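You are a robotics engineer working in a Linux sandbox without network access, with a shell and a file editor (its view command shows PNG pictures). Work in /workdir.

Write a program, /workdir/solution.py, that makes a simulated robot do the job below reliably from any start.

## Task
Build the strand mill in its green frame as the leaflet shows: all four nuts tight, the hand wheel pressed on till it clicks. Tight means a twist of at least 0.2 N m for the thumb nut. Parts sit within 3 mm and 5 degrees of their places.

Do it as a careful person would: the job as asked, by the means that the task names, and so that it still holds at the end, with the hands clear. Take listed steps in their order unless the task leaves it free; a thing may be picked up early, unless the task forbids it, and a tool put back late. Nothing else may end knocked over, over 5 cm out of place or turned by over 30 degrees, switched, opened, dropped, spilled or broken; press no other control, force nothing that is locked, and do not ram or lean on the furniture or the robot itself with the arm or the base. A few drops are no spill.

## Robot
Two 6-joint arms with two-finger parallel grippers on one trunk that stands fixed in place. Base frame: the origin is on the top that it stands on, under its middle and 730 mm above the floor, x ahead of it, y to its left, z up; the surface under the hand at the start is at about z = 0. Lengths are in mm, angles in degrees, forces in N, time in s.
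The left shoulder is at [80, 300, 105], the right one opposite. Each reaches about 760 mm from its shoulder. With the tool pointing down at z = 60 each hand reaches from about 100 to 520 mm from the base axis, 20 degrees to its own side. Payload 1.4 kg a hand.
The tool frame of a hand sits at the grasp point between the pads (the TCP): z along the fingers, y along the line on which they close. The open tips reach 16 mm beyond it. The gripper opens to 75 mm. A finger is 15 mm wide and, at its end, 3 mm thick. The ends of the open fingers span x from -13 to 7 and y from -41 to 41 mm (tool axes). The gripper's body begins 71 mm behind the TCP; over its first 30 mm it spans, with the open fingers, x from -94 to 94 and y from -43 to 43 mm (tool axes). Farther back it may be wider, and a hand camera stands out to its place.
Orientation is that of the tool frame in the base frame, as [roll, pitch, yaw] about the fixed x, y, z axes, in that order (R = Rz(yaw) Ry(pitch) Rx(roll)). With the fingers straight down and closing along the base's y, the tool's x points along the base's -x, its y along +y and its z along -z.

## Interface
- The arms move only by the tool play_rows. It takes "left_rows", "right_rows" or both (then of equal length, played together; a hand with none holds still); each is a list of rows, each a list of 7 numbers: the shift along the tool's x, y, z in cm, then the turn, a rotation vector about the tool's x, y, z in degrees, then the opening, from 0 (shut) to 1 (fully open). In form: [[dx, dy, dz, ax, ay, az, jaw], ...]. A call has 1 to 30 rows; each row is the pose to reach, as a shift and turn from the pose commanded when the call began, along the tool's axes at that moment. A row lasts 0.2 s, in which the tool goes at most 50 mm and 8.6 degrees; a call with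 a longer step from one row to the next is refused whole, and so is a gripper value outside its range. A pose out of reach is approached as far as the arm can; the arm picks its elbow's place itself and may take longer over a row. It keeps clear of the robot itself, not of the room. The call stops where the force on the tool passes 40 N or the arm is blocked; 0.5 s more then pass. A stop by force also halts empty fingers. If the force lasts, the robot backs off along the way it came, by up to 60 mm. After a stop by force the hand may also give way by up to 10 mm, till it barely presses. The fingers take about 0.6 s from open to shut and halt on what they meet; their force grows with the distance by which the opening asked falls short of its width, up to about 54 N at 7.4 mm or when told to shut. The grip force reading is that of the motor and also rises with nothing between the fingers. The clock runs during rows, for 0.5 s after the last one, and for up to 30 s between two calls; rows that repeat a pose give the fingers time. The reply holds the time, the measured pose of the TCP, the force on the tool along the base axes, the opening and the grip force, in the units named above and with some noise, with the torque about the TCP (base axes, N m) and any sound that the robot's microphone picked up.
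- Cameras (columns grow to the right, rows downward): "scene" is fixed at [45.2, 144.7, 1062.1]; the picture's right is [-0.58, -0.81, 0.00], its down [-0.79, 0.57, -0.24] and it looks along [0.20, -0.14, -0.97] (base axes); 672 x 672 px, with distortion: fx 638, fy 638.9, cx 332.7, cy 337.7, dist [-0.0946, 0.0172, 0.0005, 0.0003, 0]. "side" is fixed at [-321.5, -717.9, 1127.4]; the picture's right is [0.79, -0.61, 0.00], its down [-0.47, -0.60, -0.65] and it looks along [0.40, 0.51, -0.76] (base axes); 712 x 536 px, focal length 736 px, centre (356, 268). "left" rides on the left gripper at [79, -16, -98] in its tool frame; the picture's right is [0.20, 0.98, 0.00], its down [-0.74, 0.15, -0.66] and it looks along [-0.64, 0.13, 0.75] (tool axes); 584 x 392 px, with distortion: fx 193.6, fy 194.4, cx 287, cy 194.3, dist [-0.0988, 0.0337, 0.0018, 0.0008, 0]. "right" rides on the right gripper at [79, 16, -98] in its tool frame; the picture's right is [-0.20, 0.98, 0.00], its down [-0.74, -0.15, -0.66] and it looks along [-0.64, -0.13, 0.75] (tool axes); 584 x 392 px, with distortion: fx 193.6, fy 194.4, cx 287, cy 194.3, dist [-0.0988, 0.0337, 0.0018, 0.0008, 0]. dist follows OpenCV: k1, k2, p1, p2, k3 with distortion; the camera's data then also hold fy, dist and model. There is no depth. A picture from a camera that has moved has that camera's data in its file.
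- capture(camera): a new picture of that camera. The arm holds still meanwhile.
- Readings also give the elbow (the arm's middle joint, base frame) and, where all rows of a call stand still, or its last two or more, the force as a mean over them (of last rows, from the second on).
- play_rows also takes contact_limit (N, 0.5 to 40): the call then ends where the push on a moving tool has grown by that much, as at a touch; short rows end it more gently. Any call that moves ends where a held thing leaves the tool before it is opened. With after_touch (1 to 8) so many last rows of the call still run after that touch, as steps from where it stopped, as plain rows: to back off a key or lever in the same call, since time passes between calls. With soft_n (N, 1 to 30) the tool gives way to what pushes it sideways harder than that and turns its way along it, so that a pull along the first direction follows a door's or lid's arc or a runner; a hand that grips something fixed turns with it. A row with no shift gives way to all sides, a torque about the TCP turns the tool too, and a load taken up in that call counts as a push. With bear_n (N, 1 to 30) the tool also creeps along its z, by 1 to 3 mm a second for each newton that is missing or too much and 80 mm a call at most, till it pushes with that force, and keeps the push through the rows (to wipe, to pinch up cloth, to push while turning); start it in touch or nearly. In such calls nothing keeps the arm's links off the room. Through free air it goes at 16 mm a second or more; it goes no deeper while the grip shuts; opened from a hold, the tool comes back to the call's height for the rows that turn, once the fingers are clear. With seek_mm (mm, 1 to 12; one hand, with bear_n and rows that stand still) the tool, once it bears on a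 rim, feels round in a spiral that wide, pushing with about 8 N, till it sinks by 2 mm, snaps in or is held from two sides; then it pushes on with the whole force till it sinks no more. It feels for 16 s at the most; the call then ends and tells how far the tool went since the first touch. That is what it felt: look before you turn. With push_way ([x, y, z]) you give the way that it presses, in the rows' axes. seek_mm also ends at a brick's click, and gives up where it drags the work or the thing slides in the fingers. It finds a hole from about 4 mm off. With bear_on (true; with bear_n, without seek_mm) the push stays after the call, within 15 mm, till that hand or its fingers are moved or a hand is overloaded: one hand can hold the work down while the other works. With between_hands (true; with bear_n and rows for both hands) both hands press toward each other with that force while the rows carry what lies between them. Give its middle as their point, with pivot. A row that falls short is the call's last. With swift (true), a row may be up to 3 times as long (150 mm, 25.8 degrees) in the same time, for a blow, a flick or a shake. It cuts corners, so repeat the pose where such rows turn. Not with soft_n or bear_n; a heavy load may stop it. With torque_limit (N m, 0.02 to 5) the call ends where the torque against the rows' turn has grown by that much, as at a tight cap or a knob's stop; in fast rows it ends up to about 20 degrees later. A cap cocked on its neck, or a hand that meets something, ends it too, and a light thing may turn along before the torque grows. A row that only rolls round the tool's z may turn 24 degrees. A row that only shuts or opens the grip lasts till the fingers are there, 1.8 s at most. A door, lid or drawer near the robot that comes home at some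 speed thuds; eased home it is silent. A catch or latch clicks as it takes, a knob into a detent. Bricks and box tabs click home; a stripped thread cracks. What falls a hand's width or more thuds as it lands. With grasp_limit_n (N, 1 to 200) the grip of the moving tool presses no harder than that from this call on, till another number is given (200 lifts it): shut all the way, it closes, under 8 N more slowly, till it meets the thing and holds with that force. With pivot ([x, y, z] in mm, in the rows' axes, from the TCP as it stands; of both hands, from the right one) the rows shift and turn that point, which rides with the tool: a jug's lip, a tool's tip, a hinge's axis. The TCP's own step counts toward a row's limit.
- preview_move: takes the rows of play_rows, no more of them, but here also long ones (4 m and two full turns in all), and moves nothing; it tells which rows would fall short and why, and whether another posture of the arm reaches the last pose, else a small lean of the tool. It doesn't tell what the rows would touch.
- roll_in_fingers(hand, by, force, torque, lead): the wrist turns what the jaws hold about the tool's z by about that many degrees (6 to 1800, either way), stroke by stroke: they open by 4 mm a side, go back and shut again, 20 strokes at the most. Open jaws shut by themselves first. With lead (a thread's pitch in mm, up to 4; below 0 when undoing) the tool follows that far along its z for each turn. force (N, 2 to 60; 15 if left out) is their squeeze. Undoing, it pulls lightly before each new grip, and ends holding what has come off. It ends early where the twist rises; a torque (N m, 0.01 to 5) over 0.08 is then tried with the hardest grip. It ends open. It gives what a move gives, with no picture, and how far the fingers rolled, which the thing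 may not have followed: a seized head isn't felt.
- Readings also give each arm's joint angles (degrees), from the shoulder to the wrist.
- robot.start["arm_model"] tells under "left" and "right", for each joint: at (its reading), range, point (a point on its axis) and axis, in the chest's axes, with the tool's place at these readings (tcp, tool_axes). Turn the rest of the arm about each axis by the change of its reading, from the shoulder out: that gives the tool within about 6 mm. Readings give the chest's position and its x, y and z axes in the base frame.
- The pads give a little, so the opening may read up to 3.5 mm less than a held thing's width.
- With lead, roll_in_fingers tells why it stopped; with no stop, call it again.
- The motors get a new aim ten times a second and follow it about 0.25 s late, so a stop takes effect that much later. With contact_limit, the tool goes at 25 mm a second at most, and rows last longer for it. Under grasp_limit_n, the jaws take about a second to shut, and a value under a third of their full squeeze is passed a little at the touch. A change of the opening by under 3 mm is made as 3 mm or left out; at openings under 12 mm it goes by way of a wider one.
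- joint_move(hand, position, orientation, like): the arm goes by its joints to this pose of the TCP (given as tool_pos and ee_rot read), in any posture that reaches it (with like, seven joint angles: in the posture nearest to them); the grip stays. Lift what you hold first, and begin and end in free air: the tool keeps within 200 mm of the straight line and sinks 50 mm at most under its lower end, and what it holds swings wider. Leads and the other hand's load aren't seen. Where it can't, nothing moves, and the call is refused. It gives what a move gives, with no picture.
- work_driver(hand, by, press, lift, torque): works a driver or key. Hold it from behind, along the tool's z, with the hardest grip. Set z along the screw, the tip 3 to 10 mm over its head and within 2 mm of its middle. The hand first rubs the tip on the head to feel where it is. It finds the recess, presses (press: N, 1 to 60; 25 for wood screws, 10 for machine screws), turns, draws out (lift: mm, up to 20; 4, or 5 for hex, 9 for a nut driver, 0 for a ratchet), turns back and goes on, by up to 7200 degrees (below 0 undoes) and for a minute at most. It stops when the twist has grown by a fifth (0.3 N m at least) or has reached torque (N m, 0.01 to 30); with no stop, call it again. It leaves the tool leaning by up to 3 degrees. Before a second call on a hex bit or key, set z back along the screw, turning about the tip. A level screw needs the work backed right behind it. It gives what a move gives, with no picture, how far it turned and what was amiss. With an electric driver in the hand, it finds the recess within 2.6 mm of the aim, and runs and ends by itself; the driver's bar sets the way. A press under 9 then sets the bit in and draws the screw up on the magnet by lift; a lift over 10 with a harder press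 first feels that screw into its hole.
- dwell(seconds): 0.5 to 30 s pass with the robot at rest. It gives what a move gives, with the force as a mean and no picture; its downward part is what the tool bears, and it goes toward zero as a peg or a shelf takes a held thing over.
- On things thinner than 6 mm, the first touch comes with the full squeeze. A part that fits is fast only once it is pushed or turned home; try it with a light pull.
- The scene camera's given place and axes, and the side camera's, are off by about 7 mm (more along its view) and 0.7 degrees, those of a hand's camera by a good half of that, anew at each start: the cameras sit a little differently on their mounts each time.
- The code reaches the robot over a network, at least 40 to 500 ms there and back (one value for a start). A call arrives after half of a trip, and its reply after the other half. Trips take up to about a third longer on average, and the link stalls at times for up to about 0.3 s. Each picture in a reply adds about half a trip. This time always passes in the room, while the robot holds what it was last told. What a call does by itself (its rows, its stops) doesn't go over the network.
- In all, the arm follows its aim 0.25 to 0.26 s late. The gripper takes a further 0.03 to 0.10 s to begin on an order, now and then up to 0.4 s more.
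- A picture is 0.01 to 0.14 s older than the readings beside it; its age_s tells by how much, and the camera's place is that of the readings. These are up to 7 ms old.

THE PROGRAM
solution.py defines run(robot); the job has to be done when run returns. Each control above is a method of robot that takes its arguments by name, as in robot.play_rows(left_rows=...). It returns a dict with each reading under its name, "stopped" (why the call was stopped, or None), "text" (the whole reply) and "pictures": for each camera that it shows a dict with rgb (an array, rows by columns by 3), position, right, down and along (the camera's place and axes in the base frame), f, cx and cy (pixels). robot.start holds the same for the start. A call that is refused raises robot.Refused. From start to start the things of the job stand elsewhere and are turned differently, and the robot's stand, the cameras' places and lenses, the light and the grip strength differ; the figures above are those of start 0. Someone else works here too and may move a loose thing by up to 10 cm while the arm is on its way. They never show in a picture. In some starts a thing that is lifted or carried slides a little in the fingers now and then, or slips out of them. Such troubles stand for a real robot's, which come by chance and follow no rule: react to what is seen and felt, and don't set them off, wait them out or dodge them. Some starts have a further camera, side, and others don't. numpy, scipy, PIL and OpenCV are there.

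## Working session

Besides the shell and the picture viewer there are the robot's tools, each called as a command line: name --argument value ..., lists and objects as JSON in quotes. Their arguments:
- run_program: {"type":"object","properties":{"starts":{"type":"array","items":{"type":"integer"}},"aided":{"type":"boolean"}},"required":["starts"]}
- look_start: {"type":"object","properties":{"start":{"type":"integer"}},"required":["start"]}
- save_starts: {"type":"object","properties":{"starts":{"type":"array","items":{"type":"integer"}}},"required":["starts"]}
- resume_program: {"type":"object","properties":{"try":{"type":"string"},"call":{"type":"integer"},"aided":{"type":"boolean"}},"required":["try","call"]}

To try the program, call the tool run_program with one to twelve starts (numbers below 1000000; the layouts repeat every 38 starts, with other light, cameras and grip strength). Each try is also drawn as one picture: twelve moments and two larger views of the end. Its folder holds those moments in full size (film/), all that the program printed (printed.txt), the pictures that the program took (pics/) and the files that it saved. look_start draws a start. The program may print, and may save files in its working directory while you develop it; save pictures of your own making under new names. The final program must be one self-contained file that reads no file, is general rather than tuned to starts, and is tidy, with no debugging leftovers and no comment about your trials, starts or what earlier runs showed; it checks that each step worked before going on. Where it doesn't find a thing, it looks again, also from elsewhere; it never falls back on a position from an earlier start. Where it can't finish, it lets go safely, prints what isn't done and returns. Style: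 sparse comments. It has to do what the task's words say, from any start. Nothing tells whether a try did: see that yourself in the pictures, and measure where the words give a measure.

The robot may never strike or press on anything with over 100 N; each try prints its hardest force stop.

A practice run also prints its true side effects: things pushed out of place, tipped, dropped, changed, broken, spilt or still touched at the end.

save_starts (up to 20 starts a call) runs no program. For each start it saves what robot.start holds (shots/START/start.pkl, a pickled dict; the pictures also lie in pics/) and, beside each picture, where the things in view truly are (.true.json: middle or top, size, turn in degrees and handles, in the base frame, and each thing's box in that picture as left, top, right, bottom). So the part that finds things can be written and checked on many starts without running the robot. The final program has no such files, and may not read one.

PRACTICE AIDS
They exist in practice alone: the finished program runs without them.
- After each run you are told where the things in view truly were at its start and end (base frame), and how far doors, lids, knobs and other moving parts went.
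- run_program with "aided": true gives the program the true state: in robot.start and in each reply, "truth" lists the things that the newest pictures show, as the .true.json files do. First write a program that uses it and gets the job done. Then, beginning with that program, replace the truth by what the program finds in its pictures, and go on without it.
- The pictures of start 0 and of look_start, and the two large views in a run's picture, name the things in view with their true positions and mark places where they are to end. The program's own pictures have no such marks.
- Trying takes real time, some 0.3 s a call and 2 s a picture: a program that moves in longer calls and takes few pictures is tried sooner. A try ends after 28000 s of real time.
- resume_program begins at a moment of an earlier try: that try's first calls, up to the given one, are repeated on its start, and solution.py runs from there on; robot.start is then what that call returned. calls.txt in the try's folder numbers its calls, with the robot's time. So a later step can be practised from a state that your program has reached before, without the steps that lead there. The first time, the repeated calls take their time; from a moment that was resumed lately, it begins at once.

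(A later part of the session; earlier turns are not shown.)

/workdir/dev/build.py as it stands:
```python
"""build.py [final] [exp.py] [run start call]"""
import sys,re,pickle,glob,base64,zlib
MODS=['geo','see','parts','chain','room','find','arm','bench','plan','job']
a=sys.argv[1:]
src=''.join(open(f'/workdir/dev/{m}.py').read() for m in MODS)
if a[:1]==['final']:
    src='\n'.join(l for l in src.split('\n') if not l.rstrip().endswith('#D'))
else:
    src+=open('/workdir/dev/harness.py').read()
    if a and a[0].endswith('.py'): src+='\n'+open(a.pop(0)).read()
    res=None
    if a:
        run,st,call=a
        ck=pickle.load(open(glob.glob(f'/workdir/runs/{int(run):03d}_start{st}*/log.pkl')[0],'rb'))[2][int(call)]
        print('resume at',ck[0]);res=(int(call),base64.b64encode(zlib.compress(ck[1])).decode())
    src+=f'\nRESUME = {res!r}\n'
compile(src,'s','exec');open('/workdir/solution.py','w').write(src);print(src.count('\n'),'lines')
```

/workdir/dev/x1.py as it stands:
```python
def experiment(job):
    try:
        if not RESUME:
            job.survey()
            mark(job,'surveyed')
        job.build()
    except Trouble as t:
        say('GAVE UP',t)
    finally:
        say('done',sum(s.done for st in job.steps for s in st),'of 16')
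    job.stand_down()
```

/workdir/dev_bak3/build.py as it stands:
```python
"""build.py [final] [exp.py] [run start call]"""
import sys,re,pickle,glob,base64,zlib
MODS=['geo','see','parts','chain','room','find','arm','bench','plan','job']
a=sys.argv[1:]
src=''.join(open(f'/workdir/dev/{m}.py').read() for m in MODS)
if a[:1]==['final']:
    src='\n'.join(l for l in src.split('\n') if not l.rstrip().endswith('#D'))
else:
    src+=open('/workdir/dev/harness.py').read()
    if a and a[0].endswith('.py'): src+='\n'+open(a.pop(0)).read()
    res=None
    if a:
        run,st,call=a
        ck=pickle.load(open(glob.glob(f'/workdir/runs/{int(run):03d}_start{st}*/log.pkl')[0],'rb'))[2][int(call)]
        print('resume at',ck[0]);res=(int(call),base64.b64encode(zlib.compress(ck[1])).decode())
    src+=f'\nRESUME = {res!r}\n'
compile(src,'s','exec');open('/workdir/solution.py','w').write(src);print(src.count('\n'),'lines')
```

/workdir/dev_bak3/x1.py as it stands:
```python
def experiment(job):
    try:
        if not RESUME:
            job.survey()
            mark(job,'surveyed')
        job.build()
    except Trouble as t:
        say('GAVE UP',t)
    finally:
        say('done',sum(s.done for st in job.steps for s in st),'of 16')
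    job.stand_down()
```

```bash
cd /workdir/dev && cat arm.py && cat plan.py
```

```text
# ---------------------------------------------------------------- one arm

class Trouble(Exception):
    """A step did not go as it should."""


class Arm:
    """Moves an arm in the mill's axes, and learns from its pictures how the hand differs from its readings."""

    # Doubt in: the foot, the hand on its flange, what is left over nearby; per joint offset, sag, gain and play.
    DOUBT = np.array([(16, 16, 6, 0.8, 0.8, 1.5), (1.5, 1.5, 1.5, 0.4, 0.4, 0.7), (0.5, 0.5, 0.5, 0.15, 0.15, 0.15),
                      (1, 2, 2, 2, 2, 2), (0, 0.25, 0.3, 0.4, 1.5, 0), (0.2, 1, 0.4, 0.4, 1, 0.2),
                      (0.04, 0.02, 0.02, 0.02, 0.04, 0.02)], float).ravel()
    USUAL = np.array([0, 10, 0, -30, 0, 0.0])

    def __init__(self, robot, name):
        self.robot, self.name, self.side = robot, name, 1 if name == "left" else -1
        x, y, _ = np.add(robot.start["arm_model"][name]["point"][0], robot.start["chest position"])
        self.base = self.origin = flat(x, y)
        self.x, self.P = np.zeros(42), np.diag(self.DOUBT ** 2)
        self.x[[36, 40]] = -0.07
        self.q, self.play, self.trim = None, np.zeros(6), np.zeros(6)
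        self.part = self.grip = self.width = self.refuge = self.trying = None
        self.sounds, self.snags = [], []
        self.parked = np.array([62.0 * self.side, -35, 0, -14, 0, 0])
        self.note(robot.start)
        self.aim, self.jaw = self.read, self.gap
        shot = Shot(robot.start["pictures"][name])
        self.lens = self.listed_lens = inv(self.read) @ shot.T
        self.find_fingers(shot)

    def find_fingers(self, shot):
        T = inv(self.lens)
        scene = [(placed(FINGERS[-1][:3], pose(-EY * self.gap / 2)) + placed(FINGERS[1][:3], pose(EY * self.gap / 2)), T),
                 ([box((-94, 4), pm(60), (-101, -60), "finger")], T)]
        fit = Fit(shot, scene, 0, adjoint(self.listed_lens) @ spread(4, 0.4), (16, 10, 6, 4, 3, 2, 2), inv(self.listed_lens))
        print(self.name, 'fingers %.2f' % fit.score, inv(fit.T)[:3, 3] - self.listed_lens[:3, 3])  #D
        if fit.score > 0.3:
            self.lens = inv(fit.T)

    def note(self, reply):
        self.reply, self.gap = reply, reply[self.name + "_finger_gap"]
        self.force = np.array(reply.get(self.name + "_mean force", reply[self.name + "_ft_force"]), float)
        self.sounds += [reply["heard"]] if reply.get("heard") else []
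        self.torque = np.array(reply[self.name + "_wrist_torque"], float)
        turned = Rotation.from_euler("xyz", reply[self.name + "_ee_rot"], degrees=True).as_matrix()
        self.moved_to(pose(reply[self.name + "_tool_pos"], turned))

    def moved_to(self, read):
        q = joints(inv(self.base) @ read)
        if self.q is not None:
            step = q - self.q
            self.play = np.clip(self.play + np.sign(step) * np.maximum(np.abs(step) - 0.06, 0) / 0.08, -1, 1)
            keep = np.ones(42)
            keep[12:18] = np.exp(-norm(step) / 25)
            self.x *= keep
            self.P = self.P * np.outer(keep, keep) + np.diag((1 - keep ** 2) * self.DOUBT ** 2)
        self.read, self.q = read, q

    def bend(self, q, x):
        """What to add to read joint angles."""
        offset, sag, gain, play = np.moveaxis(x[..., 18:].reshape(*x.shape[:-1], 4, 6), -2, 0)
        torque = gravity(q, self.part.kind.mass if self.part else 0) - (0, 8, 5.5, 0.3, 0, 0)
        return offset + sag * torque + gain * np.radians(q - self.USUAL) + play * self.play

    def tool_for(self, x):
        return self.origin @ twist(x[..., :6]) @ chain(self.q + self.bend(self.q, x))[..., 6, :, :] @ twist(
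            x[..., 6:12] + x[..., 12:18])

    @property
    def tool(self):
        return self.tool_for(self.x)

    @property
    def foot(self):
        return self.origin @ twist(self.x[:6])

    def solve(self, tools, rough=False):
        """The readings at which the hand would truly be in these poses."""
        true = joints(inv(self.foot) @ tools @ inv(twist(self.x[6:12] + self.x[12:18])))
        if rough:
            return true - self.x[18:24] - self.x[30:36] * np.radians(true - self.USUAL)
        return true - self.bend(true - self.bend(true, self.x), self.x)

    def body(self, parked=False):
        links = self.foot @ chain(self.parked if parked else joints(inv(self.foot) @ self.tool))
        return [(LIMBS[k], links[k]) for k in range(5)] + hand_scene(links[6], self.gap) + [(WRIST, links[6])]

    def run(self, qs, jaws=None, **options):
        """Plays one row for each set of joint angles."""
        jaws = np.full(len(qs), self.jaw) if jaws is None else jaws
        poses = self.base @ chain(np.clip(qs, LOWEST - (0, 20, 10, 0, 0, 0) + 0.3, HIGHEST - 0.3))[:, 6]
        for k in range(0, len(poses), 30):
            steps = untwist(inv(self.aim) @ poses[k:k + 30]) * (0.1, 0.1, 0.1, 1, 1, 1)
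            rows = np.c_[steps, np.clip(np.array(jaws[k:k + 30]) / 75, 0, 1)]
            try:
                self.note(self.robot.play_rows(**{self.name + "_rows": rows.tolist()}, **options))
            except self.robot.Refused as refusal:
                raise Trouble(f"the {self.name} arm refused a move: {refusal}") from refusal
            self.aim, self.jaw = poses[k:k + 30][-1], jaws[k:k + 30][-1]
            stopped = self.reply["stopped"]
            if stopped:
                self.aim, self.trim = self.read, np.zeros(6)
                if "torque_limit" in options and "torque" in stopped:
                    return True
                raise Trouble(f"the {self.name} arm {stopped}")
            if np.abs(steps).max() > 0.01 and any("out of reach" in key for key in self.reply):
                self.aim_here()
                raise Trouble(f"the {self.name} arm fell short")
            if self.part and self.jaw == 0 and not self.holds():
                raise Trouble(f"the {self.part.kind.name} slipped out")
        return False

    def aim_here(self):
        """Makes the pose where the hand is the commanded one."""
        self.aim, self.trim = self.read, np.zeros(6)
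        position, orientation, like = (self.reply[f"{self.name}_{key}"] for key in ("tool_pos", "ee_rot", "joint angles"))
        with contextlib.suppress(self.robot.Refused):
            self.note(self.robot.joint_move(hand=self.name, position=position, orientation=orientation, like=like))

    def follow(self, qs, pace=42, **options):
        """Goes along a line of joint angles at so many mm a row, and more gently near its ends."""
        qs = np.vstack([joints(inv(self.base) @ self.aim), qs])
        qs = np.vstack([np.linspace(a, b, int(np.abs(b - a).max()) + 2)[1:] for a, b in zip(qs, qs[1:])])
        tools = chain(np.vstack([joints(inv(self.base) @ self.aim), qs]))[:, 6]
        steps = untwist(inv(tools[:-1]) @ tools[1:])
        length, angle = norm(steps[:, :3], axis=1), norm(steps[:, 3:], axis=1)
        gone = np.cumsum(length + angle)
        speed = np.minimum(pace, 6 + 0.7 * np.minimum(gone, gone[-1] - gone))
        clock = np.r_[0, np.cumsum(np.maximum(length / speed, angle / np.minimum(8, speed / 2)) + 1e-6)]
        ticks = np.linspace(0, clock[-1], int(clock[-1]) + 2)[1:]
        qs = np.vstack([joints(inv(self.base) @ self.aim), qs])
        rows = np.column_stack([np.interp(ticks, clock, column) for column in qs.T])
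        return self.run(np.vstack([rows, rows[-1]]), **options)

    def slide(self, goal, pace=20, **options):
        """Moves the hand straight to a pose."""
        start = self.tool
        step = untwist(inv(start) @ goal)
        shares = np.linspace(0, 1, int(norm(step) / 8) + 2)[1:, None]
        return self.follow(self.solve(start @ twist(step * shares)) + self.trim, pace, **options)

    def reach(self, goal, within=1.0, tries=4, pace=20):
        """Slides to a pose and makes up for what the joints lack."""
        for k in range(tries):
            self.slide(goal, pace)
            miss = untwist(inv(goal) @ self.tool)
            if max(norm(miss[:3]), norm(miss[3:]) * 0.7) < within or k == tries - 1:
                return miss
            self.trim = np.clip(self.trim + 0.7 * (self.solve(goal) - self.q), -3, 3)

    def set_jaw(self, gap, rows=2, **options):
        return self.run(np.tile(joints(inv(self.base) @ self.aim), (rows, 1)), np.full(rows, float(gap)), **options)

    def allows(self, qs):
        """Asks the robot whether it would go along a line of joint angles without meeting itself."""
        tools = chain(qs)[:, 6]
        if own_room(tools).min() > 50 and norm((self.base @ tools)[:, :2, 3], axis=1).min() > 200:
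            return True
        poses = self.base @ tools[np.linspace(len(qs) - 1, 0, min(len(qs), 30)).round().astype(int)[::-1]]
        rows = np.c_[untwist(inv(self.aim) @ poses) * (0.1, 0.1, 0.1, 1, 1, 1), np.full(len(poses), self.jaw / 75)]
        try:
            return "robot's body" not in self.robot.preview_move(**{self.name + "_rows": rows.tolist()})["text"]
        except self.robot.Refused:
            return True

    def may_reach(self, tool):
        """Whether the robot's own body leaves room for the hand to come down into a pose."""
        outward = unit((tool[:3, 3] - self.foot[:3, 3]) * (1, 1, 0)) + self.foot[:3, 0]
        above, goal = self.solve(np.array([shifted(tool, 35 * outward + 100 * EZ), tool]))
        stops = [self.q, (self.q[0], *self.parked[1:]), (goal[0] / 2, -10, -10, -30, 0, 0), above, goal]
        return self.allows(np.vstack([np.linspace(a, b, 7)[1:] for a, b in zip(stops, stops[1:])]))

    def qualms(self, tools):
        """A cost for poses near those that have given trouble."""
        return sum(12 * (norm(tools[..., :3, 3] - snag[:3, 3], axis=-1) < 25)
                   * ramp((tools[..., :3, :3] * snag[:3, :3]).sum((-1, -2)), 2.7, 3) for snag in self.snags)

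    def is_parked(self):
        return np.abs(self.q - self.parked).max() < 10

    def holds(self):
        return self.gap > min(self.width - 4.5, self.width / 2)

    def back_out(self):
        """Draws the hand back, the way it went in, to where it last was free."""
        if self.refuge:
            point, way = self.refuge
            depth = (self.tool[:3, 3] - point) @ way
            if depth > 2:
                self.slide(shifted(self.tool, -way * depth), 10)

    def look(self):
        shot = Shot(self.robot.capture(camera=self.name)["pictures"][self.name])
        self.moved_to(shot.T @ inv(self.listed_lens))
        shot.T = self.tool @ self.lens
        return shot

    def in_view(self, held=True):
        """What of the hand, and in it, the camera sees."""
        T = inv(self.lens)
        return hand_scene(T, self.gap) + ([(self.part.kind.solids, T @ self.grip)] if self.part and held else [])

    def sight(self, shot, solids, T, others, reaches, free=np.zeros((6, 1)), start=None, least=0.3):
        """Fits a thing, free to have the given twists, and learns from it; the fit gets the thing's pose."""
        def seen(x, at):
            return inv(self.tool_for(x) @ self.lens) @ at

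        expected = seen(self.x, T)
        H = untwist(inv(expected) @ seen(self.x + 0.01 * np.eye(42), T)).T / 0.01
        noise = spread(0.25, 0.08) ** 2
        S = H @ self.P @ H.T + free @ free.T + noise
        fit = Fit(shot, [(solids, expected if start is None else start)] + list(others), 0,
                  np.linalg.cholesky(S), reaches, expected)
        fit.place = shot.T @ fit.T
        fit.good = fit.score > (least / 2.5 if fit.agree > 0.6 else least) and fit.count > 12 and fit.surprise < 9
        if fit.good:
            pull, x = np.zeros(6), self.x
            for _ in range(3):
                fit.place = T @ twist(free @ free.T @ pull)
                pull += np.linalg.solve(S, untwist(inv(seen(x, fit.place)) @ fit.T) - noise @ pull)
                x = self.x + self.P @ H.T @ pull
            info = fit.info * min(1, 80 / fit.count)
            gain = self.P @ H.T
            self.x, self.P = x, self.P - gain @ info @ inv(np.eye(6) + S @ info) @ gain.T
            self.P = (self.P + self.P.T) / 2
            shot.T = self.tool @ self.lens
        return fit

# ---------------------------------------------------------------- choosing how to take a part

LIFT = 32.0
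SKEWS = twist(np.array([(0, 0, 0, a, b, c) for a, b in ((0, 0), (11, 0), (-11, 0), (0, 11), (0, -11)) for c in (0, 15, -15)], float))
TILTS = np.array([[pose(R=rot(way * angle)) for way in (EX, -EX, EY, -EY)] for angle in range(0, 61, 6)])


class Seat:
    """Where a part belongs. Distances count back against the way in: where the part meets the seat's mouth, where it
    is clear of the frame, from where it may slide in alone, and where it stops till it is turned or pressed."""

    def __init__(self, name, kind, T, mouth, clear, fall=0.0, stop=0.0, way=-EZ):
        self.name, self.kind, self.T, self.way = name, kind, T, way
        self.mouth, self.clear, self.fall, self.stop = mouth, clear, fall, stop
        self.part, self.done = None, False

    def out(self, T, distance):
        return shifted(T, -self.way * distance)


def seats():
    """The leaflet's steps in order, each a list of places to fill."""
    towers = (("left", TOWER_Y), ("right", -TOWER_Y))
    return [
        [Seat(f"lower {n} brass block", BRASS, pose((0, y, 58.3)), 83, 99, 24) for n, y in towers],
        [Seat("steel roller", STEEL, pose((0, 0, 71)), 15, 86, 6)],
        [Seat(f"{n} spacer block", SPACER, pose((0, y, 86.8)), 57, 73, 12) for n, y in towers],
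        [Seat("red roller", RED, pose((0, 0, 102)), 15, 56, 3)],
        [Seat(f"upper {n} brass block", BRASS, pose((0, y, 115.3), rot(OVER)), 26, 42, 9) for n, y in towers],
        [Seat(f"{n} clamp bar", BAR, pose((0, y, 132.3)), 19, 33, 6) for n, y in towers],
        [Seat(f"{m} {n} thumb nut", NUT, pose((x, y, 144.3)), 11, 27, stop=5.7)
         for m, x in (("back", STUD_X), ("front", -STUD_X)) for n, y in towers],
        [Seat("hand wheel", WHEEL, pose((0, SHAFT_END - 9.5, 71), rot((90, 0, 0))), 15, 31, stop=2, way=EY)],
        [Seat("strand guide", GUIDE, pose((POCKET_X, 0, 57)), 16, 31, 6)]]


def tightness(room):
    return np.where(room > 1.2, np.maximum(8 - room, 0) ** 2 / 7, np.inf)


def opening(width):
    return min(75.0, width + 16)


def skewed(T):
    """Poses that the fingers may take a part to be in, as it will give way to them."""
    return pose(T[:3, 3]) @ SKEWS @ pose(R=T[:3, :3])


def tipped(kind, place, rest):
    """Poses on the table from which a part falls into a rest."""
    poses = place @ TILTS @ rest
    poses[..., 2, 3] -= carry(poses, kind.corners)[..., 2].min(-1)
    heights = poses[..., 2, :] @ (*kind.solids[0].points.mean(0), 1)
    rising = np.minimum.accumulate(np.diff(heights, axis=0)) > 0
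    return np.vstack([poses[0, :1]] + [poses[k][rising[k + 1]] for k in (3, 8)])


class Ends:
    """The grasps of a part at one end of a move: costs by posture at once, and by room as they are asked for.
    Where the part may have several poses, the others cost so much for each degree from the first."""

    def __init__(self, arm, room, kind, poses, seat=None, held=False, among=True, price=1.0):
        self.arm, self.room, self.kind, self.seat = arm, room, kind, seat
        self.grasps, self.widths, self.extra = (inv(arm.grip)[None], [arm.width], 0) if held else (
            kind.grasps, kind.widths, kind.costs)
        poses = np.reshape(poses, (-1, 4, 4))
        self.T, self.same, self.poses = poses[0], np.tile(kind.same, (len(poses), 1, 1)), product(poses, kind.same)
        self.tools = self.poses[:, None] @ self.grasps
        self.costs, self.cramp = np.full((2, *self.tools.shape[:2]), np.inf)
        self.checked, self.falls = np.zeros(self.costs.shape, bool), np.zeros(self.costs.shape)
        usable = (self.tools[..., 2, 2] < -0.2) & among
        if usable.any():
            self.cramp[usable] = own_room(inv(arm.foot) @ self.tools[usable])
            self.costs[usable] = self.posture_costs(self.tools[usable], self.cramp[usable])
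            self.costs += np.repeat(price * norm(rotvec(inv(poses[0]) @ poses), axis=1), len(kind.same))[:, None]

    def posture_costs(self, tools, cramp):
        arm, seat = self.arm, self.seat
        costs = (np.degrees(np.arccos(np.minimum(-tools[:, 2, 2], 1))) / 28) ** 2
        if seat and seat.kind is WHEEL:
            wrist = levers(arm.solve(tools, rough=True), seat.way @ arm.foot[:3, :3])[:, 3:]
            costs = costs / 4 + (norm(wrist, axis=1) / 0.06) ** 2
        costs += 8 * ramp(tools[:, 2, 0], 0.1, 0.7) + np.where(cramp > 2, 14 * ramp(cramp, 40, 0), np.inf) + arm.qualms(tools)
        way, marks = (seat.way, (0, seat.mouth + 4, seat.clear)) if seat else (-EZ, (0, LIFT))
        return costs + np.max([posture_cost(arm.solve(shifted(tools, -way * d), rough=True)) for d in marks], 0)

    def check(self, k, g):
        T, width, seat = self.tools[k, g], self.widths[g], self.seat
        self.checked[k, g] = True
        if not seat:
            tools = np.array([shifted(T, EZ * z) for z in (1.5, 15, LIFT)])
            self.costs[k, g] += tightness(self.room.clearance(self.arm, tools, opening(width) - 4, enough=1.2).min())
            self.costs[k, g] += 20 * ramp(self.room.distance(SIGHT_LINE, tools).min(), 4, -1)
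            if self.costs[k, g] < np.inf and not self.arm.may_reach(shifted(T, -3 * EZ)):
                self.costs[self.cramp < self.cramp[k, g] + 1] += 3
                self.costs[k, g] = np.inf
            return
        heights = np.r_[np.arange(0, seat.fall + 1, 3), np.linspace(seat.fall, seat.clear, 5)[1:]]
        tools = np.array([seat.out(T, d) for d in heights])
        enough = np.where(heights >= seat.fall, 1.2, -np.inf)
        rooms = np.minimum.accumulate(self.room.clearance(self.arm, tools, width + 6, enough=enough)[::-1])[::-1]
        costs = (tightness(rooms) + heights / 3)[heights <= seat.fall]
        self.costs[k, g] += costs.min()
        self.falls[k, g] = heights[costs.argmin()]


class Move:
    """The cheapest grasp that suits both ends. grasp is the hand's pose in the part, T the part's at the far end,
    and rest the part's once it is let go."""

    def __init__(self, part=None, pick=None, put=None, budget=np.inf):
        self.cost, self.part = np.inf, part
        ends = [end for end in (put, pick) if end]
        while ends:
            total = sum(end.costs.min(0) for end in ends) + put.extra
            g = total.argmin()
            if not total[g] < budget:
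                break
            ways = [end.costs[:, g].argmin() for end in ends]
            unchecked = [(end, k) for end, k in zip(ends, ways) if not end.checked[k, g]]
            if unchecked:
                unchecked[0][0].check(unchecked[0][1], g)
                continue
            same = pick.same[ways[1]] if pick else np.eye(4)
            self.cost, self.arm, self.seat, self.width = total[g], put.arm, put.seat, put.widths[g]
            self.grip, self.T, self.fall = inv(same @ put.grasps[g]), put.poses[ways[0]] @ inv(same), put.falls[ways[0], g]
            self.rest = put.T @ put.same[ways[0]] @ inv(same)
            self.grasp = inv(part.T) @ pick.tools[ways[1], g] if pick else None
            break

    def __lt__(self, other):
        return self.cost < other.cost


class Planner(Bench):
    def stations(self, part, arms, count=4):
        """Free places on the table that suit these arms."""
        spots = carry(self.arms[0].origin @ inv(self.arms[0].base), np.mgrid[130:431:25, -400:401:25, 12:13].reshape(3, -1).T)
        items = [(FRAME, np.eye(4))] + self.things([part]) + self.robot_items(parked=True)
        items += [(LEAFLET, self.leaflet)] * (self.leaflet is not None)
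        free = np.min([hull(solids).distance(carry(inv(T), spots)[:, None], 200) for solids, T in items], 0)
        free -= min(45, norm(part.kind.corners, axis=1).max())
        cost = np.where(free > 14, (np.maximum(70 - free, 0) / 25) ** 2, np.inf) + 6 * ramp(norm(spots, axis=1), 190, 110)
        cost += sum(((norm(spots[:, :2] - arm.foot[:2, 3], axis=1) - 290) / 70) ** 2 for arm in arms)
        chosen = []
        for k in np.argsort(cost)[:np.isfinite(cost).sum()]:
            if len(chosen) < count and all(norm(spots[k] - p) > 60 for p in chosen):
                chosen.append(spots[k])
        return chosen

    def direct(self, parts, empty, arms):
        """The best move of one of the parts straight into one of the empty seats."""
        best = Move()
        for part, arm in itertools.product(parts, arms):
            room = self.room(arm, [part])
            pick = None if arm.part else Ends(arm, room, part.kind, part.T)
            for seat in empty:
                best = min(best, Move(part, pick, Ends(arm, room, part.kind, seat.T, seat, not pick), best.cost))
        return best

    def relay(self, part, empty, budget=np.inf, onward=True, skew=False):
        """The best move to a place on the table from which the part can go on to a seat, or else lies a better way up."""
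        kind, best = part.kind, Move()
        rooms = {arm: self.room(arm, [part]) for arm in self.arms}
        picks = {arm: None for arm in self.arms if arm.part} or {
            arm: Ends(arm, rooms[arm], kind, skewed(part.T) if skew else part.T) for arm in self.arms}
        puts = {arm: [Ends(arm, rooms[arm], kind, seat.T, seat) for seat in empty] for arm in self.arms if onward}
        pairs = itertools.product(picks, self.arms) if onward else zip(picks, picks)
        routes = [(first, second, spot) for first, second in pairs for spot in self.stations(part, {first, second})]
        wanted = empty[0].T if kind is BRASS and empty else kind.rests[0]
        extras = [kind.turnover(rest, part.T if onward or not empty else wanted) / 4
                  + 25 * part.shifts * (kind.turnover(rest, part.T) < 25 and not onward) for rest in kind.rests]
        for extra, rest in sorted(zip(extras, kind.rests), key=lambda pair: pair[0]):
            options = []
            for (first, second, spot), yaw in itertools.product(routes, kind.yaws(rest, 30)):
                pick, poses = picks[first], tipped(kind, flat(*spot[:2], 0, yaw), rest)
                if extra + 6 > min(budget, best.cost) or rooms[first].distance(kind.solids, shifted(poses[:1], EZ * 10), False)[0] < 9:
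                    continue
                taking = pick.costs.min(0) if pick else 0.0
                down = Ends(first, rooms[first], kind, poses if kind.turnover(rest, part.T) > 25 else poses[0],
                            held=not pick, among=np.isfinite(taking), price=0.25)
                bound = (taking + down.costs.min(0) + down.extra).min()
                if bound + extra < min(budget, best.cost):
                    up = Ends(second, rooms[second], kind, poses[0]) if onward else None
                    later = min((up.costs.min(0) + put.costs.min(0) + up.extra).min() for put in puts[second]) if onward else 0
                    options.append((bound + later + extra, later + extra, pick, down, up))
            for bound, later, pick, down, up in sorted(options, key=lambda option: option[0]):
                if not bound < min(budget, best.cost) - 2:
                    break
                move = Move(part, pick, down, min(budget, best.cost) - later)
                move.cost += extra
                if onward and move.cost < np.inf:
                    move.cost += min(Move(part, up, put, min(budget, best.cost) - move.cost) for put in puts[up.arm]).cost
                best = min(best, move)
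        return best

    def plan(self, parts, empty):
        """The best next move for the empty seats; a block is turned right over only where no other will do."""
        suited = [part for part in parts if part.kind is not BRASS or BRASS.turnover(part.T, empty[0].T) < 135]
        if 0 < len(suited) < len(parts):
            best = self.plan(suited, empty)
            if best.cost < np.inf:
                return best
        best = self.direct(parts, empty, [arm for arm in self.arms if arm.part] or self.arms)
        for limit, onward, skew in ((24, True, False), (70, True, True), (999, False, True)):
            for part in parts:
                if best.cost > limit:
                    move = self.relay(part, empty, best.cost - 12, onward, skew)
                    move.cost += 12
                    best = min(best, move)
        return best
```

```bash
cd /workdir/dev && mkdir -p ../dev_bak4 && cp *.py ../dev_bak4/ && python3 build.py x1.py && cat bench.py
```

```text
2331 lines

# ---------------------------------------------------------------- what is where

KIT = {BRASS: 4, SPACER: 2, NUT: 4, WHEEL: 1, STEEL: 1, RED: 1, BAR: 2, GUIDE: 1}
SWINGS = 62, 100, 20


class Part:
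    """A part is astray while it may lie in any way, and askew while it lies on something other than the table."""

    def __init__(self, kind, T, holder=None, astray=False, askew=False):
        self.kind, self.T, self.holder, self.astray, self.askew = kind, T, holder, astray, askew
        self.state, self.seen_by, self.sure, self.shifts = "loose", None, False, 0


def lean(heading_, forward):
    return rot(EZ * heading_) @ rot(-EY * forward) @ DOWN


def posture_cost(q):
    room = leeway(q)
    return np.where(room > 3.5, (np.maximum(14 - room, 0) / 4) ** 2, np.inf)


class Bench:
    """The arms, what stands on the table, and ways round it."""

    def __init__(self, robot):
        self.robot = robot
        self.arms = [Arm(robot, name) for name in ("left", "right")]
        self.parts, self.holders, self.shots, self.fallen, self.mirages = [], {}, [], set(), []
        self.leaflet = self.overhead = self.lost_at = self.still = None
        self.empty = []
        self.margin, self.squeeze = 25.0, 0.0
        self.random = np.random.default_rng(0)

    def robot_items(self, but=None, parked=False):
        centre = np.mean([arm.foot @ inv(arm.base) for arm in self.arms], 0)
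        items = [(MAST, flat(*centre[:2, 3], 0, heading(centre)))]
        items += [(FOOT, flat(*arm.foot[:2, 3], 0, heading(arm.foot))) for arm in self.arms]
        return items + [item for arm in self.arms if arm is not but for item in arm.body(parked)]

    def things(self, but=()):
        items = [(holder.solids, T) for holder, T in self.holders.items()]
        return items + [(p.kind.solids, p.T) for p in self.parts if p.state != "held" and p not in but]

    def room(self, arm, but=(), now=False):
        """What an arm has to keep clear of: now, or with the other arm parked."""
        items = [(FRAME, np.eye(4), self.margin)] + [(solids, np.eye(4), 0.0) for solids in BEYOND]
        loose = [p for p in self.parts if p.state == "loose" and not p.holder and p not in but]
        items += [(solids, T, self.margin) for solids, T in self.things([*but, *loose])]
        items += [(p.kind.solids, p.T, self.margin - self.squeeze) for p in loose]
        items += [(solids, T, self.margin + (3.0 if solids is FOOT else 15.0 if solids is MAST else 45.0))
                  for solids, T in self.robot_items(arm, parked=not now)]
        unseen = ([box((90, 300), pm(330), (0, 270))], np.eye(4), 0.0)
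        items.append(unseen if self.leaflet is None else (LEAFLET, self.leaflet, 8.0 + self.margin - 2 * self.squeeze))
        return Room(items, 2.5 * self.margin)

    def around(self, shot, but=(), frame=True):
        """The things that may hide others in a shot."""
        view = inv(shot.T)
        return [(solids, view @ T) for solids, T in [(FRAME, np.eye(4))] * frame + self.things(but)]

    def hide(self, shot, arm=None):
        view = inv(shot.T)
        shot.hidden |= silhouette(shot, [(solids, view @ T) for solids, T in self.robot_items(arm)], 3)
        if arm:
            body = [box((-94, 8), pm(75), (-130, -55), "finger")]
            shot.hidden |= silhouette(shot, arm.in_view() + [(body, inv(arm.lens))], 2)
        return shot

    def in_reach(self, p):
        near = min(norm(p[:2] - arm.foot[:2, 3]) for arm in self.arms)
        at = carry(self.arms[0].base @ inv(self.arms[0].foot), p)
        return near < 680 and at[0] > -20 and norm(p[:2]) < 600 and p[0] < 330

    # ------------------------------------------------------------ getting about

    def travel(self, arm, goal, jaw=None, way=-EZ):
        """Takes the hand round everything to a pose, from which it will go in along a way; a load is carried low."""
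        jaw = arm.jaw if jaw is None else jaw
        gap, held = max(arm.gap, jaw), arm.part and (arm.part.kind.solids, arm.grip)
        room, foot = self.room(arm, now=True), arm.foot
        ends = np.array([arm.tool, goal])
        slack = room.clearance(arm, ends, gap, held, fine=False)
        nodes = list(joints(inv(foot) @ ends))
        for T, q in zip(ends, nodes[:2]):
            nodes += [joints(inv(foot) @ shifted(T, EZ * dz)) for dz in (20, 45, 80, 125, 175)]
            nodes += [joints(inv(foot) @ T @ pose(-EZ * dz)) for dz in (30, 70)]
            nodes += [q - (0, back, 0, 0, 0, 0) for back in (10, 20, 35)]
            nodes += [(q[0], -25, 0, -15, 0, roll) for roll in (0, q[5])]

        def line(a, b):
            return np.linspace(a, b, int(np.abs((b - a) * (2, 2, 1.5, 1, 1, 0.6)).max() / 3.5) + 2)

        def free(a, b, wide):
            tools = foot @ chain(line(a, b))[:, 6]
            away = np.array([norm(untwist(inv(T) @ tools), axis=1) for T in ends])
            need = np.minimum(wide, (slack[:, None] - 1.5 + 0.14 * away).min(0))
            return (room.clearance(arm, tools, gap, held, False, need) >= need).all()

        for wide in (16, 16, 10, 6):
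            nodes = nodes[:2] + [np.array(q, float) for q in nodes[2:] if leeway(np.array(q)) > 6]
            high = np.maximum(chain(np.array(nodes))[:, 6, 2, 3] - 220, 0) * (0.4 if held else 0)
            cost = norm((np.array(nodes)[:, None] - np.array(nodes)) * (1.5, 1.5, 1.2, 0.8, 0.8, 0.6), axis=2)
            cost += 4 + high + high[:, None]
            known = set()
            while True:
                before = dijkstra(cost, indices=1, return_predecessors=True)[1]
                if before[0] < 0:
                    break
                path = [0]
                while path[-1] != 1:
                    path.append(before[path[-1]])
                qs = np.empty((0, 6))
                for a, b in zip(path, path[1:]):
                    qs = np.vstack([qs, arm.solve(foot @ chain(line(nodes[a], nodes[b])[1:])[:, 6])])
                    if (a, b) not in known and not (free(nodes[a], nodes[b], wide) and arm.allows(qs)):
                        cost[a, b] = cost[b, a] = 0
                        break
                    known.add((a, b))
                else:
                    arm.jaw, arm.refuge = jaw, None
                    arm.trim *= bool(arm.part)
                    arm.follow(qs + arm.trim)
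                    arm.refuge = goal[:3, 3], way
                    return
            nodes += list(np.array(nodes)[self.random.integers(2, size=24)]
                          + self.random.normal((0, -15, 0, 0, 0, 0), (12, 15, 15, 15, 15, 25), (24, 6)))
        raise Trouble(f"no free way for the {arm.name} arm")

    def park(self, arm):
        if not arm.is_parked():
            self.travel(arm, arm.foot @ chain(arm.parked)[6])

    def use(self, arm):
        for other in self.arms:
            if other is not arm:
                self.park(other)

    def viewpoints(self, arm, point, distance, screens):
        """Poses, best first, from which the hand's camera sees a point well."""
        bearing = np.degrees(np.arctan2(*(point - arm.foot[:3, 3])[1::-1]))
        ray = unit(np.array([-0.36, 0.1 * arm.side, 1]))
        tools, costs = [], []
        for swing, forward, share in itertools.product(range(-100, 101, 20), range(-10, 51, 10), (0.85, 1, 1.25, 1.6, 2.1)):
            R = lean(bearing + swing, forward)
            tools.append(pose(point - R @ (arm.lens[:3, 3] + ray * distance * share), R))
            costs.append((swing / 50) ** 2 + ((forward - 10) / 16) ** 2 + (np.log(share) / 0.2) ** 2)
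        tools = np.array(tools)
        costs = np.array(costs) + posture_cost(arm.solve(tools, rough=True))
        ways = unit(carry(tools, arm.lens[:3, 3][None])[:, 0] - point)
        for solids, T in screens:
            lines = carry(inv(T), point + ways[:, None] * np.arange(25, 200, 4)[:, None])
            costs += 12 * ramp(hull(solids).distance(lines, 12), 12, 0)
        room = self.room(arm)
        costs += 10 * ramp(own_room(inv(arm.foot) @ tools), 50, 20) + arm.qualms(tools)
        while np.isfinite(costs).any():
            k = costs.argmin()
            costs[k] = np.inf
            if room.clearance(arm, tools[k], 75, None, False, 14)[0] >= 14:
                costs += 30 * ramp(ways @ ways[k], 0.85, 0.95)
                yield tools[k]

    def views(self, arm, point, distance, count=1, screened=True):
        """Pictures of a point from so many different sides."""
        screens = [(FRAME, np.eye(4))] + [(p.kind.solids, p.T) for p in self.parts if p.state == "placed"]
        for T in itertools.islice(self.viewpoints(arm, point, distance, screens if screened else ()), count):
            self.use(arm)
            try:
                self.travel(arm, T, 75)
            except Trouble:
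                say('no view', traceback.format_exc()[-90:], self.robot.n)  #D
                arm.snags.append(T)
                continue
            yield self.hide(arm.look(), arm)

    def nearest_arm(self, point):
        return min(self.arms, key=lambda arm: abs(norm(point[:2] - arm.foot[:2, 3]) - 230))

    # ------------------------------------------------------------ looking round

    def sight_frame(self, arm, shot):
        """Sets the arm's calibration by the frame, if a shot shows enough of it."""
        others = arm.in_view() + self.around(shot, frame=False)
        before = arm.tool  #D
        fit = arm.sight(shot, FRAME, np.eye(4), others, (5, 3, 2, 2), least=0.4) if self.margin < 10 else None
        if fit is None or not fit.good:
            start = cover(shot, FRAME, inv(shot.T), 45 if self.margin > 10 else 15)[2]
            fit = arm.sight(shot, FRAME, np.eye(4), others, (20, 14, 9, 6, 4, 3, 2, 2), start=start, least=0.4)
        print('  frame %s %.2f n%.0f s%.1f' % (arm.name, fit.score, fit.count, fit.surprise), fit.good, self.robot.n, untwist(inv(before) @ arm.tool))  #D
        NOTE('frame', shot, fit)  #D
        return fit.good

    def from_above(self, swing):
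        """A picture of the scene camera, with the folded arms swung so far outward."""
        for arm in self.arms:
            if abs(arm.q[0] - swing * arm.side) > 5:
                arm.follow([(swing * arm.side, *arm.parked[1:])])
        shot = Shot(self.robot.capture(camera="scene")["pictures"]["scene"])
        if self.overhead is not None:
            shot.T = self.overhead.T
        return self.hide(shot)

    def find_mill(self):
        """Lifts the arms out of the way and finds the frame in the scene camera."""
        for arm in self.arms:
            back = min(range(0, 60, 5), key=lambda d: abs(chain(arm.q - (0, d, 0, 0, 0, 0))[6, 2, 3] - 340))
            high = arm.q - (0, back, 0, 0, 0, 0)
            arm.follow([high, (high[0], *arm.parked[1:]), arm.parked])
        for swing in SWINGS:
            shot = self.from_above(swing)
            points = blobs(shot, "green", 30, 12, 90, lambda p: 0 < p[0] < 650 and abs(p[1]) < 450)
            fit = best_fit(shot, FRAME, np.eye(4), points[:6], range(-90, 91, 10), 50, loose=3)
            if fit and fit.score > 0.35:
                for arm in self.arms:
                    arm.origin = inv(fit.place) @ arm.base
                shot.T, self.overhead = inv(fit.T), shot
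                return shot
        raise Trouble("the green frame is not to be seen")

    def spot_leaflet(self):
        T, merit = find_leaflet(self.shots)
        print('leaflet', T[:2, 3], heading(T), merit)  #D
        if merit > 0.55:
            self.leaflet = T

    def hunches(self):
        """Where a part that has dropped may have come to sit."""
        homes = [(kind, T @ home) for holder, T in self.holders.items() for kind, home in holder.parts]
        homes += [(seat.kind, seat.out(seat.T, seat.stop)) for seat in self.empty]
        return [(kind, T) for kind, T in homes if all(p.state == "held" or p.astray or norm(p.T[:3, 3] - T[:3, 3]) > 9 for p in self.parts)]

    def make_out(self, shot, kind, point, reach, astray, but=()):
        kinds = [other for other in KIT if other.paint == kind.paint != "steel" or other is kind]
        return identify(shot, kinds, point, reach, [(FRAME, np.eye(4))] + self.things(but), astray, self.hunches() if astray else [])

    def odds_at(self, point):
        return 1.0 if self.lost_at is None else 1 / (1 + (norm(point - self.lost_at) / 250) ** 2)

    def spot_things(self, shot):
        """Adds the holders and loose parts in a shot that are not known yet."""
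        view, hidden = inv(shot.T), shot.hidden

        def plain(p):
            far = norm(shot.T[:3, 3] - p)
            return self.in_reach(p) and shot.T[2, 3] - p[2] > 0.42 * far and far < 2.4 * shot.focal[0]

        def unknown(p):
            taken = [q.T[:3, 3] for q in self.parts if q.state == "loose" and not q.holder]
            return plain(p) and all(norm((p - q)[:2]) > 24 for q in taken) and all(norm((p - q)[:2]) > 15 for q in self.mirages)

        def new(p):
            uv = self.overhead.project(p)
            still = self.lost_at is not None and self.still is not None and self.overhead.shows(uv) and self.still[int(uv[1]), int(uv[0])]
            return unknown(p) and not still

        def cover_up(paints):
            scene = [([s for s in solids if s.paint in paints], T) for solids, T in self.around(shot)]
            shot.hidden = hidden | silhouette(shot, scene + [(LEAFLET, view @ T) for T in [self.leaflet] if T is not None], 2)

        for holder in HOLDERS:
            if holder not in self.holders:
                cover_up(PAINTS)
                fit = find_holder(shot, holder, plain)
                if fit and fit.score > 0.3 and fit.share > 0.3:
                    self.holders[holder] = fit.place
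                    self.parts += [Part(kind, fit.place @ T, holder) for kind, T in holder.parts]
                    print('holder', holder.paint, fit.place[:2, 3], heading(fit.place), '%.2f %.2f' % (fit.score, fit.share))  #D
        for kind in KIT:
            astray = kind in self.fallen and kind in self.missing()
            if astray or kind is BRASS or kind in self.missing() and kind in (SPACER, NUT, WHEEL):
                z, least, most, alike = PATCHES[kind.paint]
                cover_up((kind.paint, *alike) if astray else PAINTS)
                allowed = new if astray else unknown
                points = busy_spots(shot, z, allowed) if kind.paint == "steel" else blobs(shot, kind.paint, z, least, most, allowed)
                homes = [T[:3, 3] for other, T in self.hunches() if astray and other is kind and shot.shows(shot.project(T[:3, 3]), 15)]
                shot.hidden = hidden if astray else shot.hidden
                fits = [fit for p in points + homes for fit in self.make_out(shot, kind, p, 25, astray)[:1]]
                for fit in sorted(fits, key=lambda f: -f.merit * self.odds_at(f.place[:3, 3])):
                    print('  spot', fit.kind.name, fit.place[:3, 3], 'm%.0f s%.2f h%.2f' % (fit.merit, fit.score, fit.share), self.robot.n)  #D
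                    at = fit.place[:3, 3]
                    possible = allowed(at) or unknown(at) and any(norm(at - home) < 10 for home in homes)
                    if possible and plausible(fit, astray) and (fit.kind in self.missing() or kind.paint != "steel"):
                        self.parts.append(Part(fit.kind, fit.place, None, astray, fit.askew))
                        (say if astray else print)('part', fit.kind.name, fit.place[:3, 3], round(heading(fit.place)), '%.1f %.2f %.2f' % (fit.place[2, 2], fit.score, fit.share), self.robot.n)  #D
        shot.hidden = hidden

    def in_plain_view(self, shot, part):
        points = carry(inv(shot.T) @ part.T, part.kind.corners[::max(1, len(part.kind.corners) // 12)] * 0.8)
        uv = shot.pixels(points)
        if points[:, 2].min() < 30 or norm(points[0]) > 2 * shot.focal[0] or not shot.shows(uv, 10).all():
            return False
        screens = self.around(shot, [part]) + [(LEAFLET, inv(shot.T) @ self.leaflet)] * (self.leaflet is not None)
        column, row = uv.astype(int).T
        return ((cast(screens, unit(points))[0] > norm(points, axis=1)) & ~shot.hidden[row, column]).mean() > 0.85

    def forget(self, part):
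        self.parts.remove(part)
        if part.sure or part.holder:
            self.fallen.add(part.kind)
            self.lost_at, self.still = part.T[:3, 3] * (1, 1, 0) + EZ * 15, None
        (say if part.sure else print)('forget', part.kind.name, part.T[:3, 3], self.robot.n)  #D

    def review(self, shot):
        """Brings the loose parts that a shot shows up to date; one is gone where only the bare table shows."""
        for part in list(self.parts):
            if part.state == "loose" and not part.holder and self.in_plain_view(shot, part):
                colours = shot.rgb[silhouette(shot, [(part.kind.solids, inv(shot.T) @ part.T)], 2) & ~shot.hidden]
                low, high = np.percentile(colours, (10, 90), axis=0)
                print('  review', part.kind.name, part.T[:3, 3], '%.2f' % (low / high).min())  #D
                if (low / high).min() > 0.75 and low.min() > 0.5:
                    self.forget(part)
                elif not (part.astray or part.askew or part.seen_by) and part.kind.paint != "steel":
                    rest = pose(EZ * part.T[2, 3], part.T[:3, :3])
                    _, share, T = next(guesses(shot, part.kind.solids, rest, part.T[:3, 3], [0], 14))
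                    part.T = T if share > 0.2 else part.T
        self.spot_things(shot)

    def missing(self):
        return [h for h in HOLDERS if h not in self.holders] + [
            kind for kind, count in KIT.items() if sum(p.kind is kind for p in self.parts) < count]

    def glances(self):
        """Pictures from above, and of where a part was lost."""
        self.use(None)
        shot = self.from_above(SWINGS[0])
        self.still = unchanged(shot, self.overhead)
        yield shot
        if self.lost_at is not None:
            yield from self.views(self.nearest_arm(self.lost_at), self.lost_at, 200, 2)
            self.use(None)
        yield from map(self.from_above, SWINGS[1:])

    def search(self, kind):
        """Glances round for all that is missing, and goes over the table from near by while one of a kind is."""
        for shot in self.glances():
            self.review(shot)
            if not self.missing():
                return
        spots = [np.array([x, y, 15.0]) for y in range(-480, 481, 160) for x in (-300, -110, 80)]
        for spot in sorted(filter(self.in_reach, spots), key=lambda p: -self.odds_at(p)):
            for shot in self.views(self.nearest_arm(spot), spot, 260, int(kind in self.missing())):
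                self.review(shot)

    def survey(self):
        self.shots = [self.find_mill()]
        self.spot_leaflet()
        self.spot_things(self.shots[0])
        for margin, distance, count in ((25.0, 300, 1), (6.0, 250, 3)):
            self.margin = margin
            for arm in self.arms:
                for shot in self.views(arm, EZ * 60, distance, count, screened=False):
                    if self.sight_frame(arm, shot) and count > 1:
                        self.shots.append(shot)
        self.margin = 0.0
        self.spot_leaflet()
        for shot in self.shots:
            if self.missing():
                self.spot_things(shot)
```

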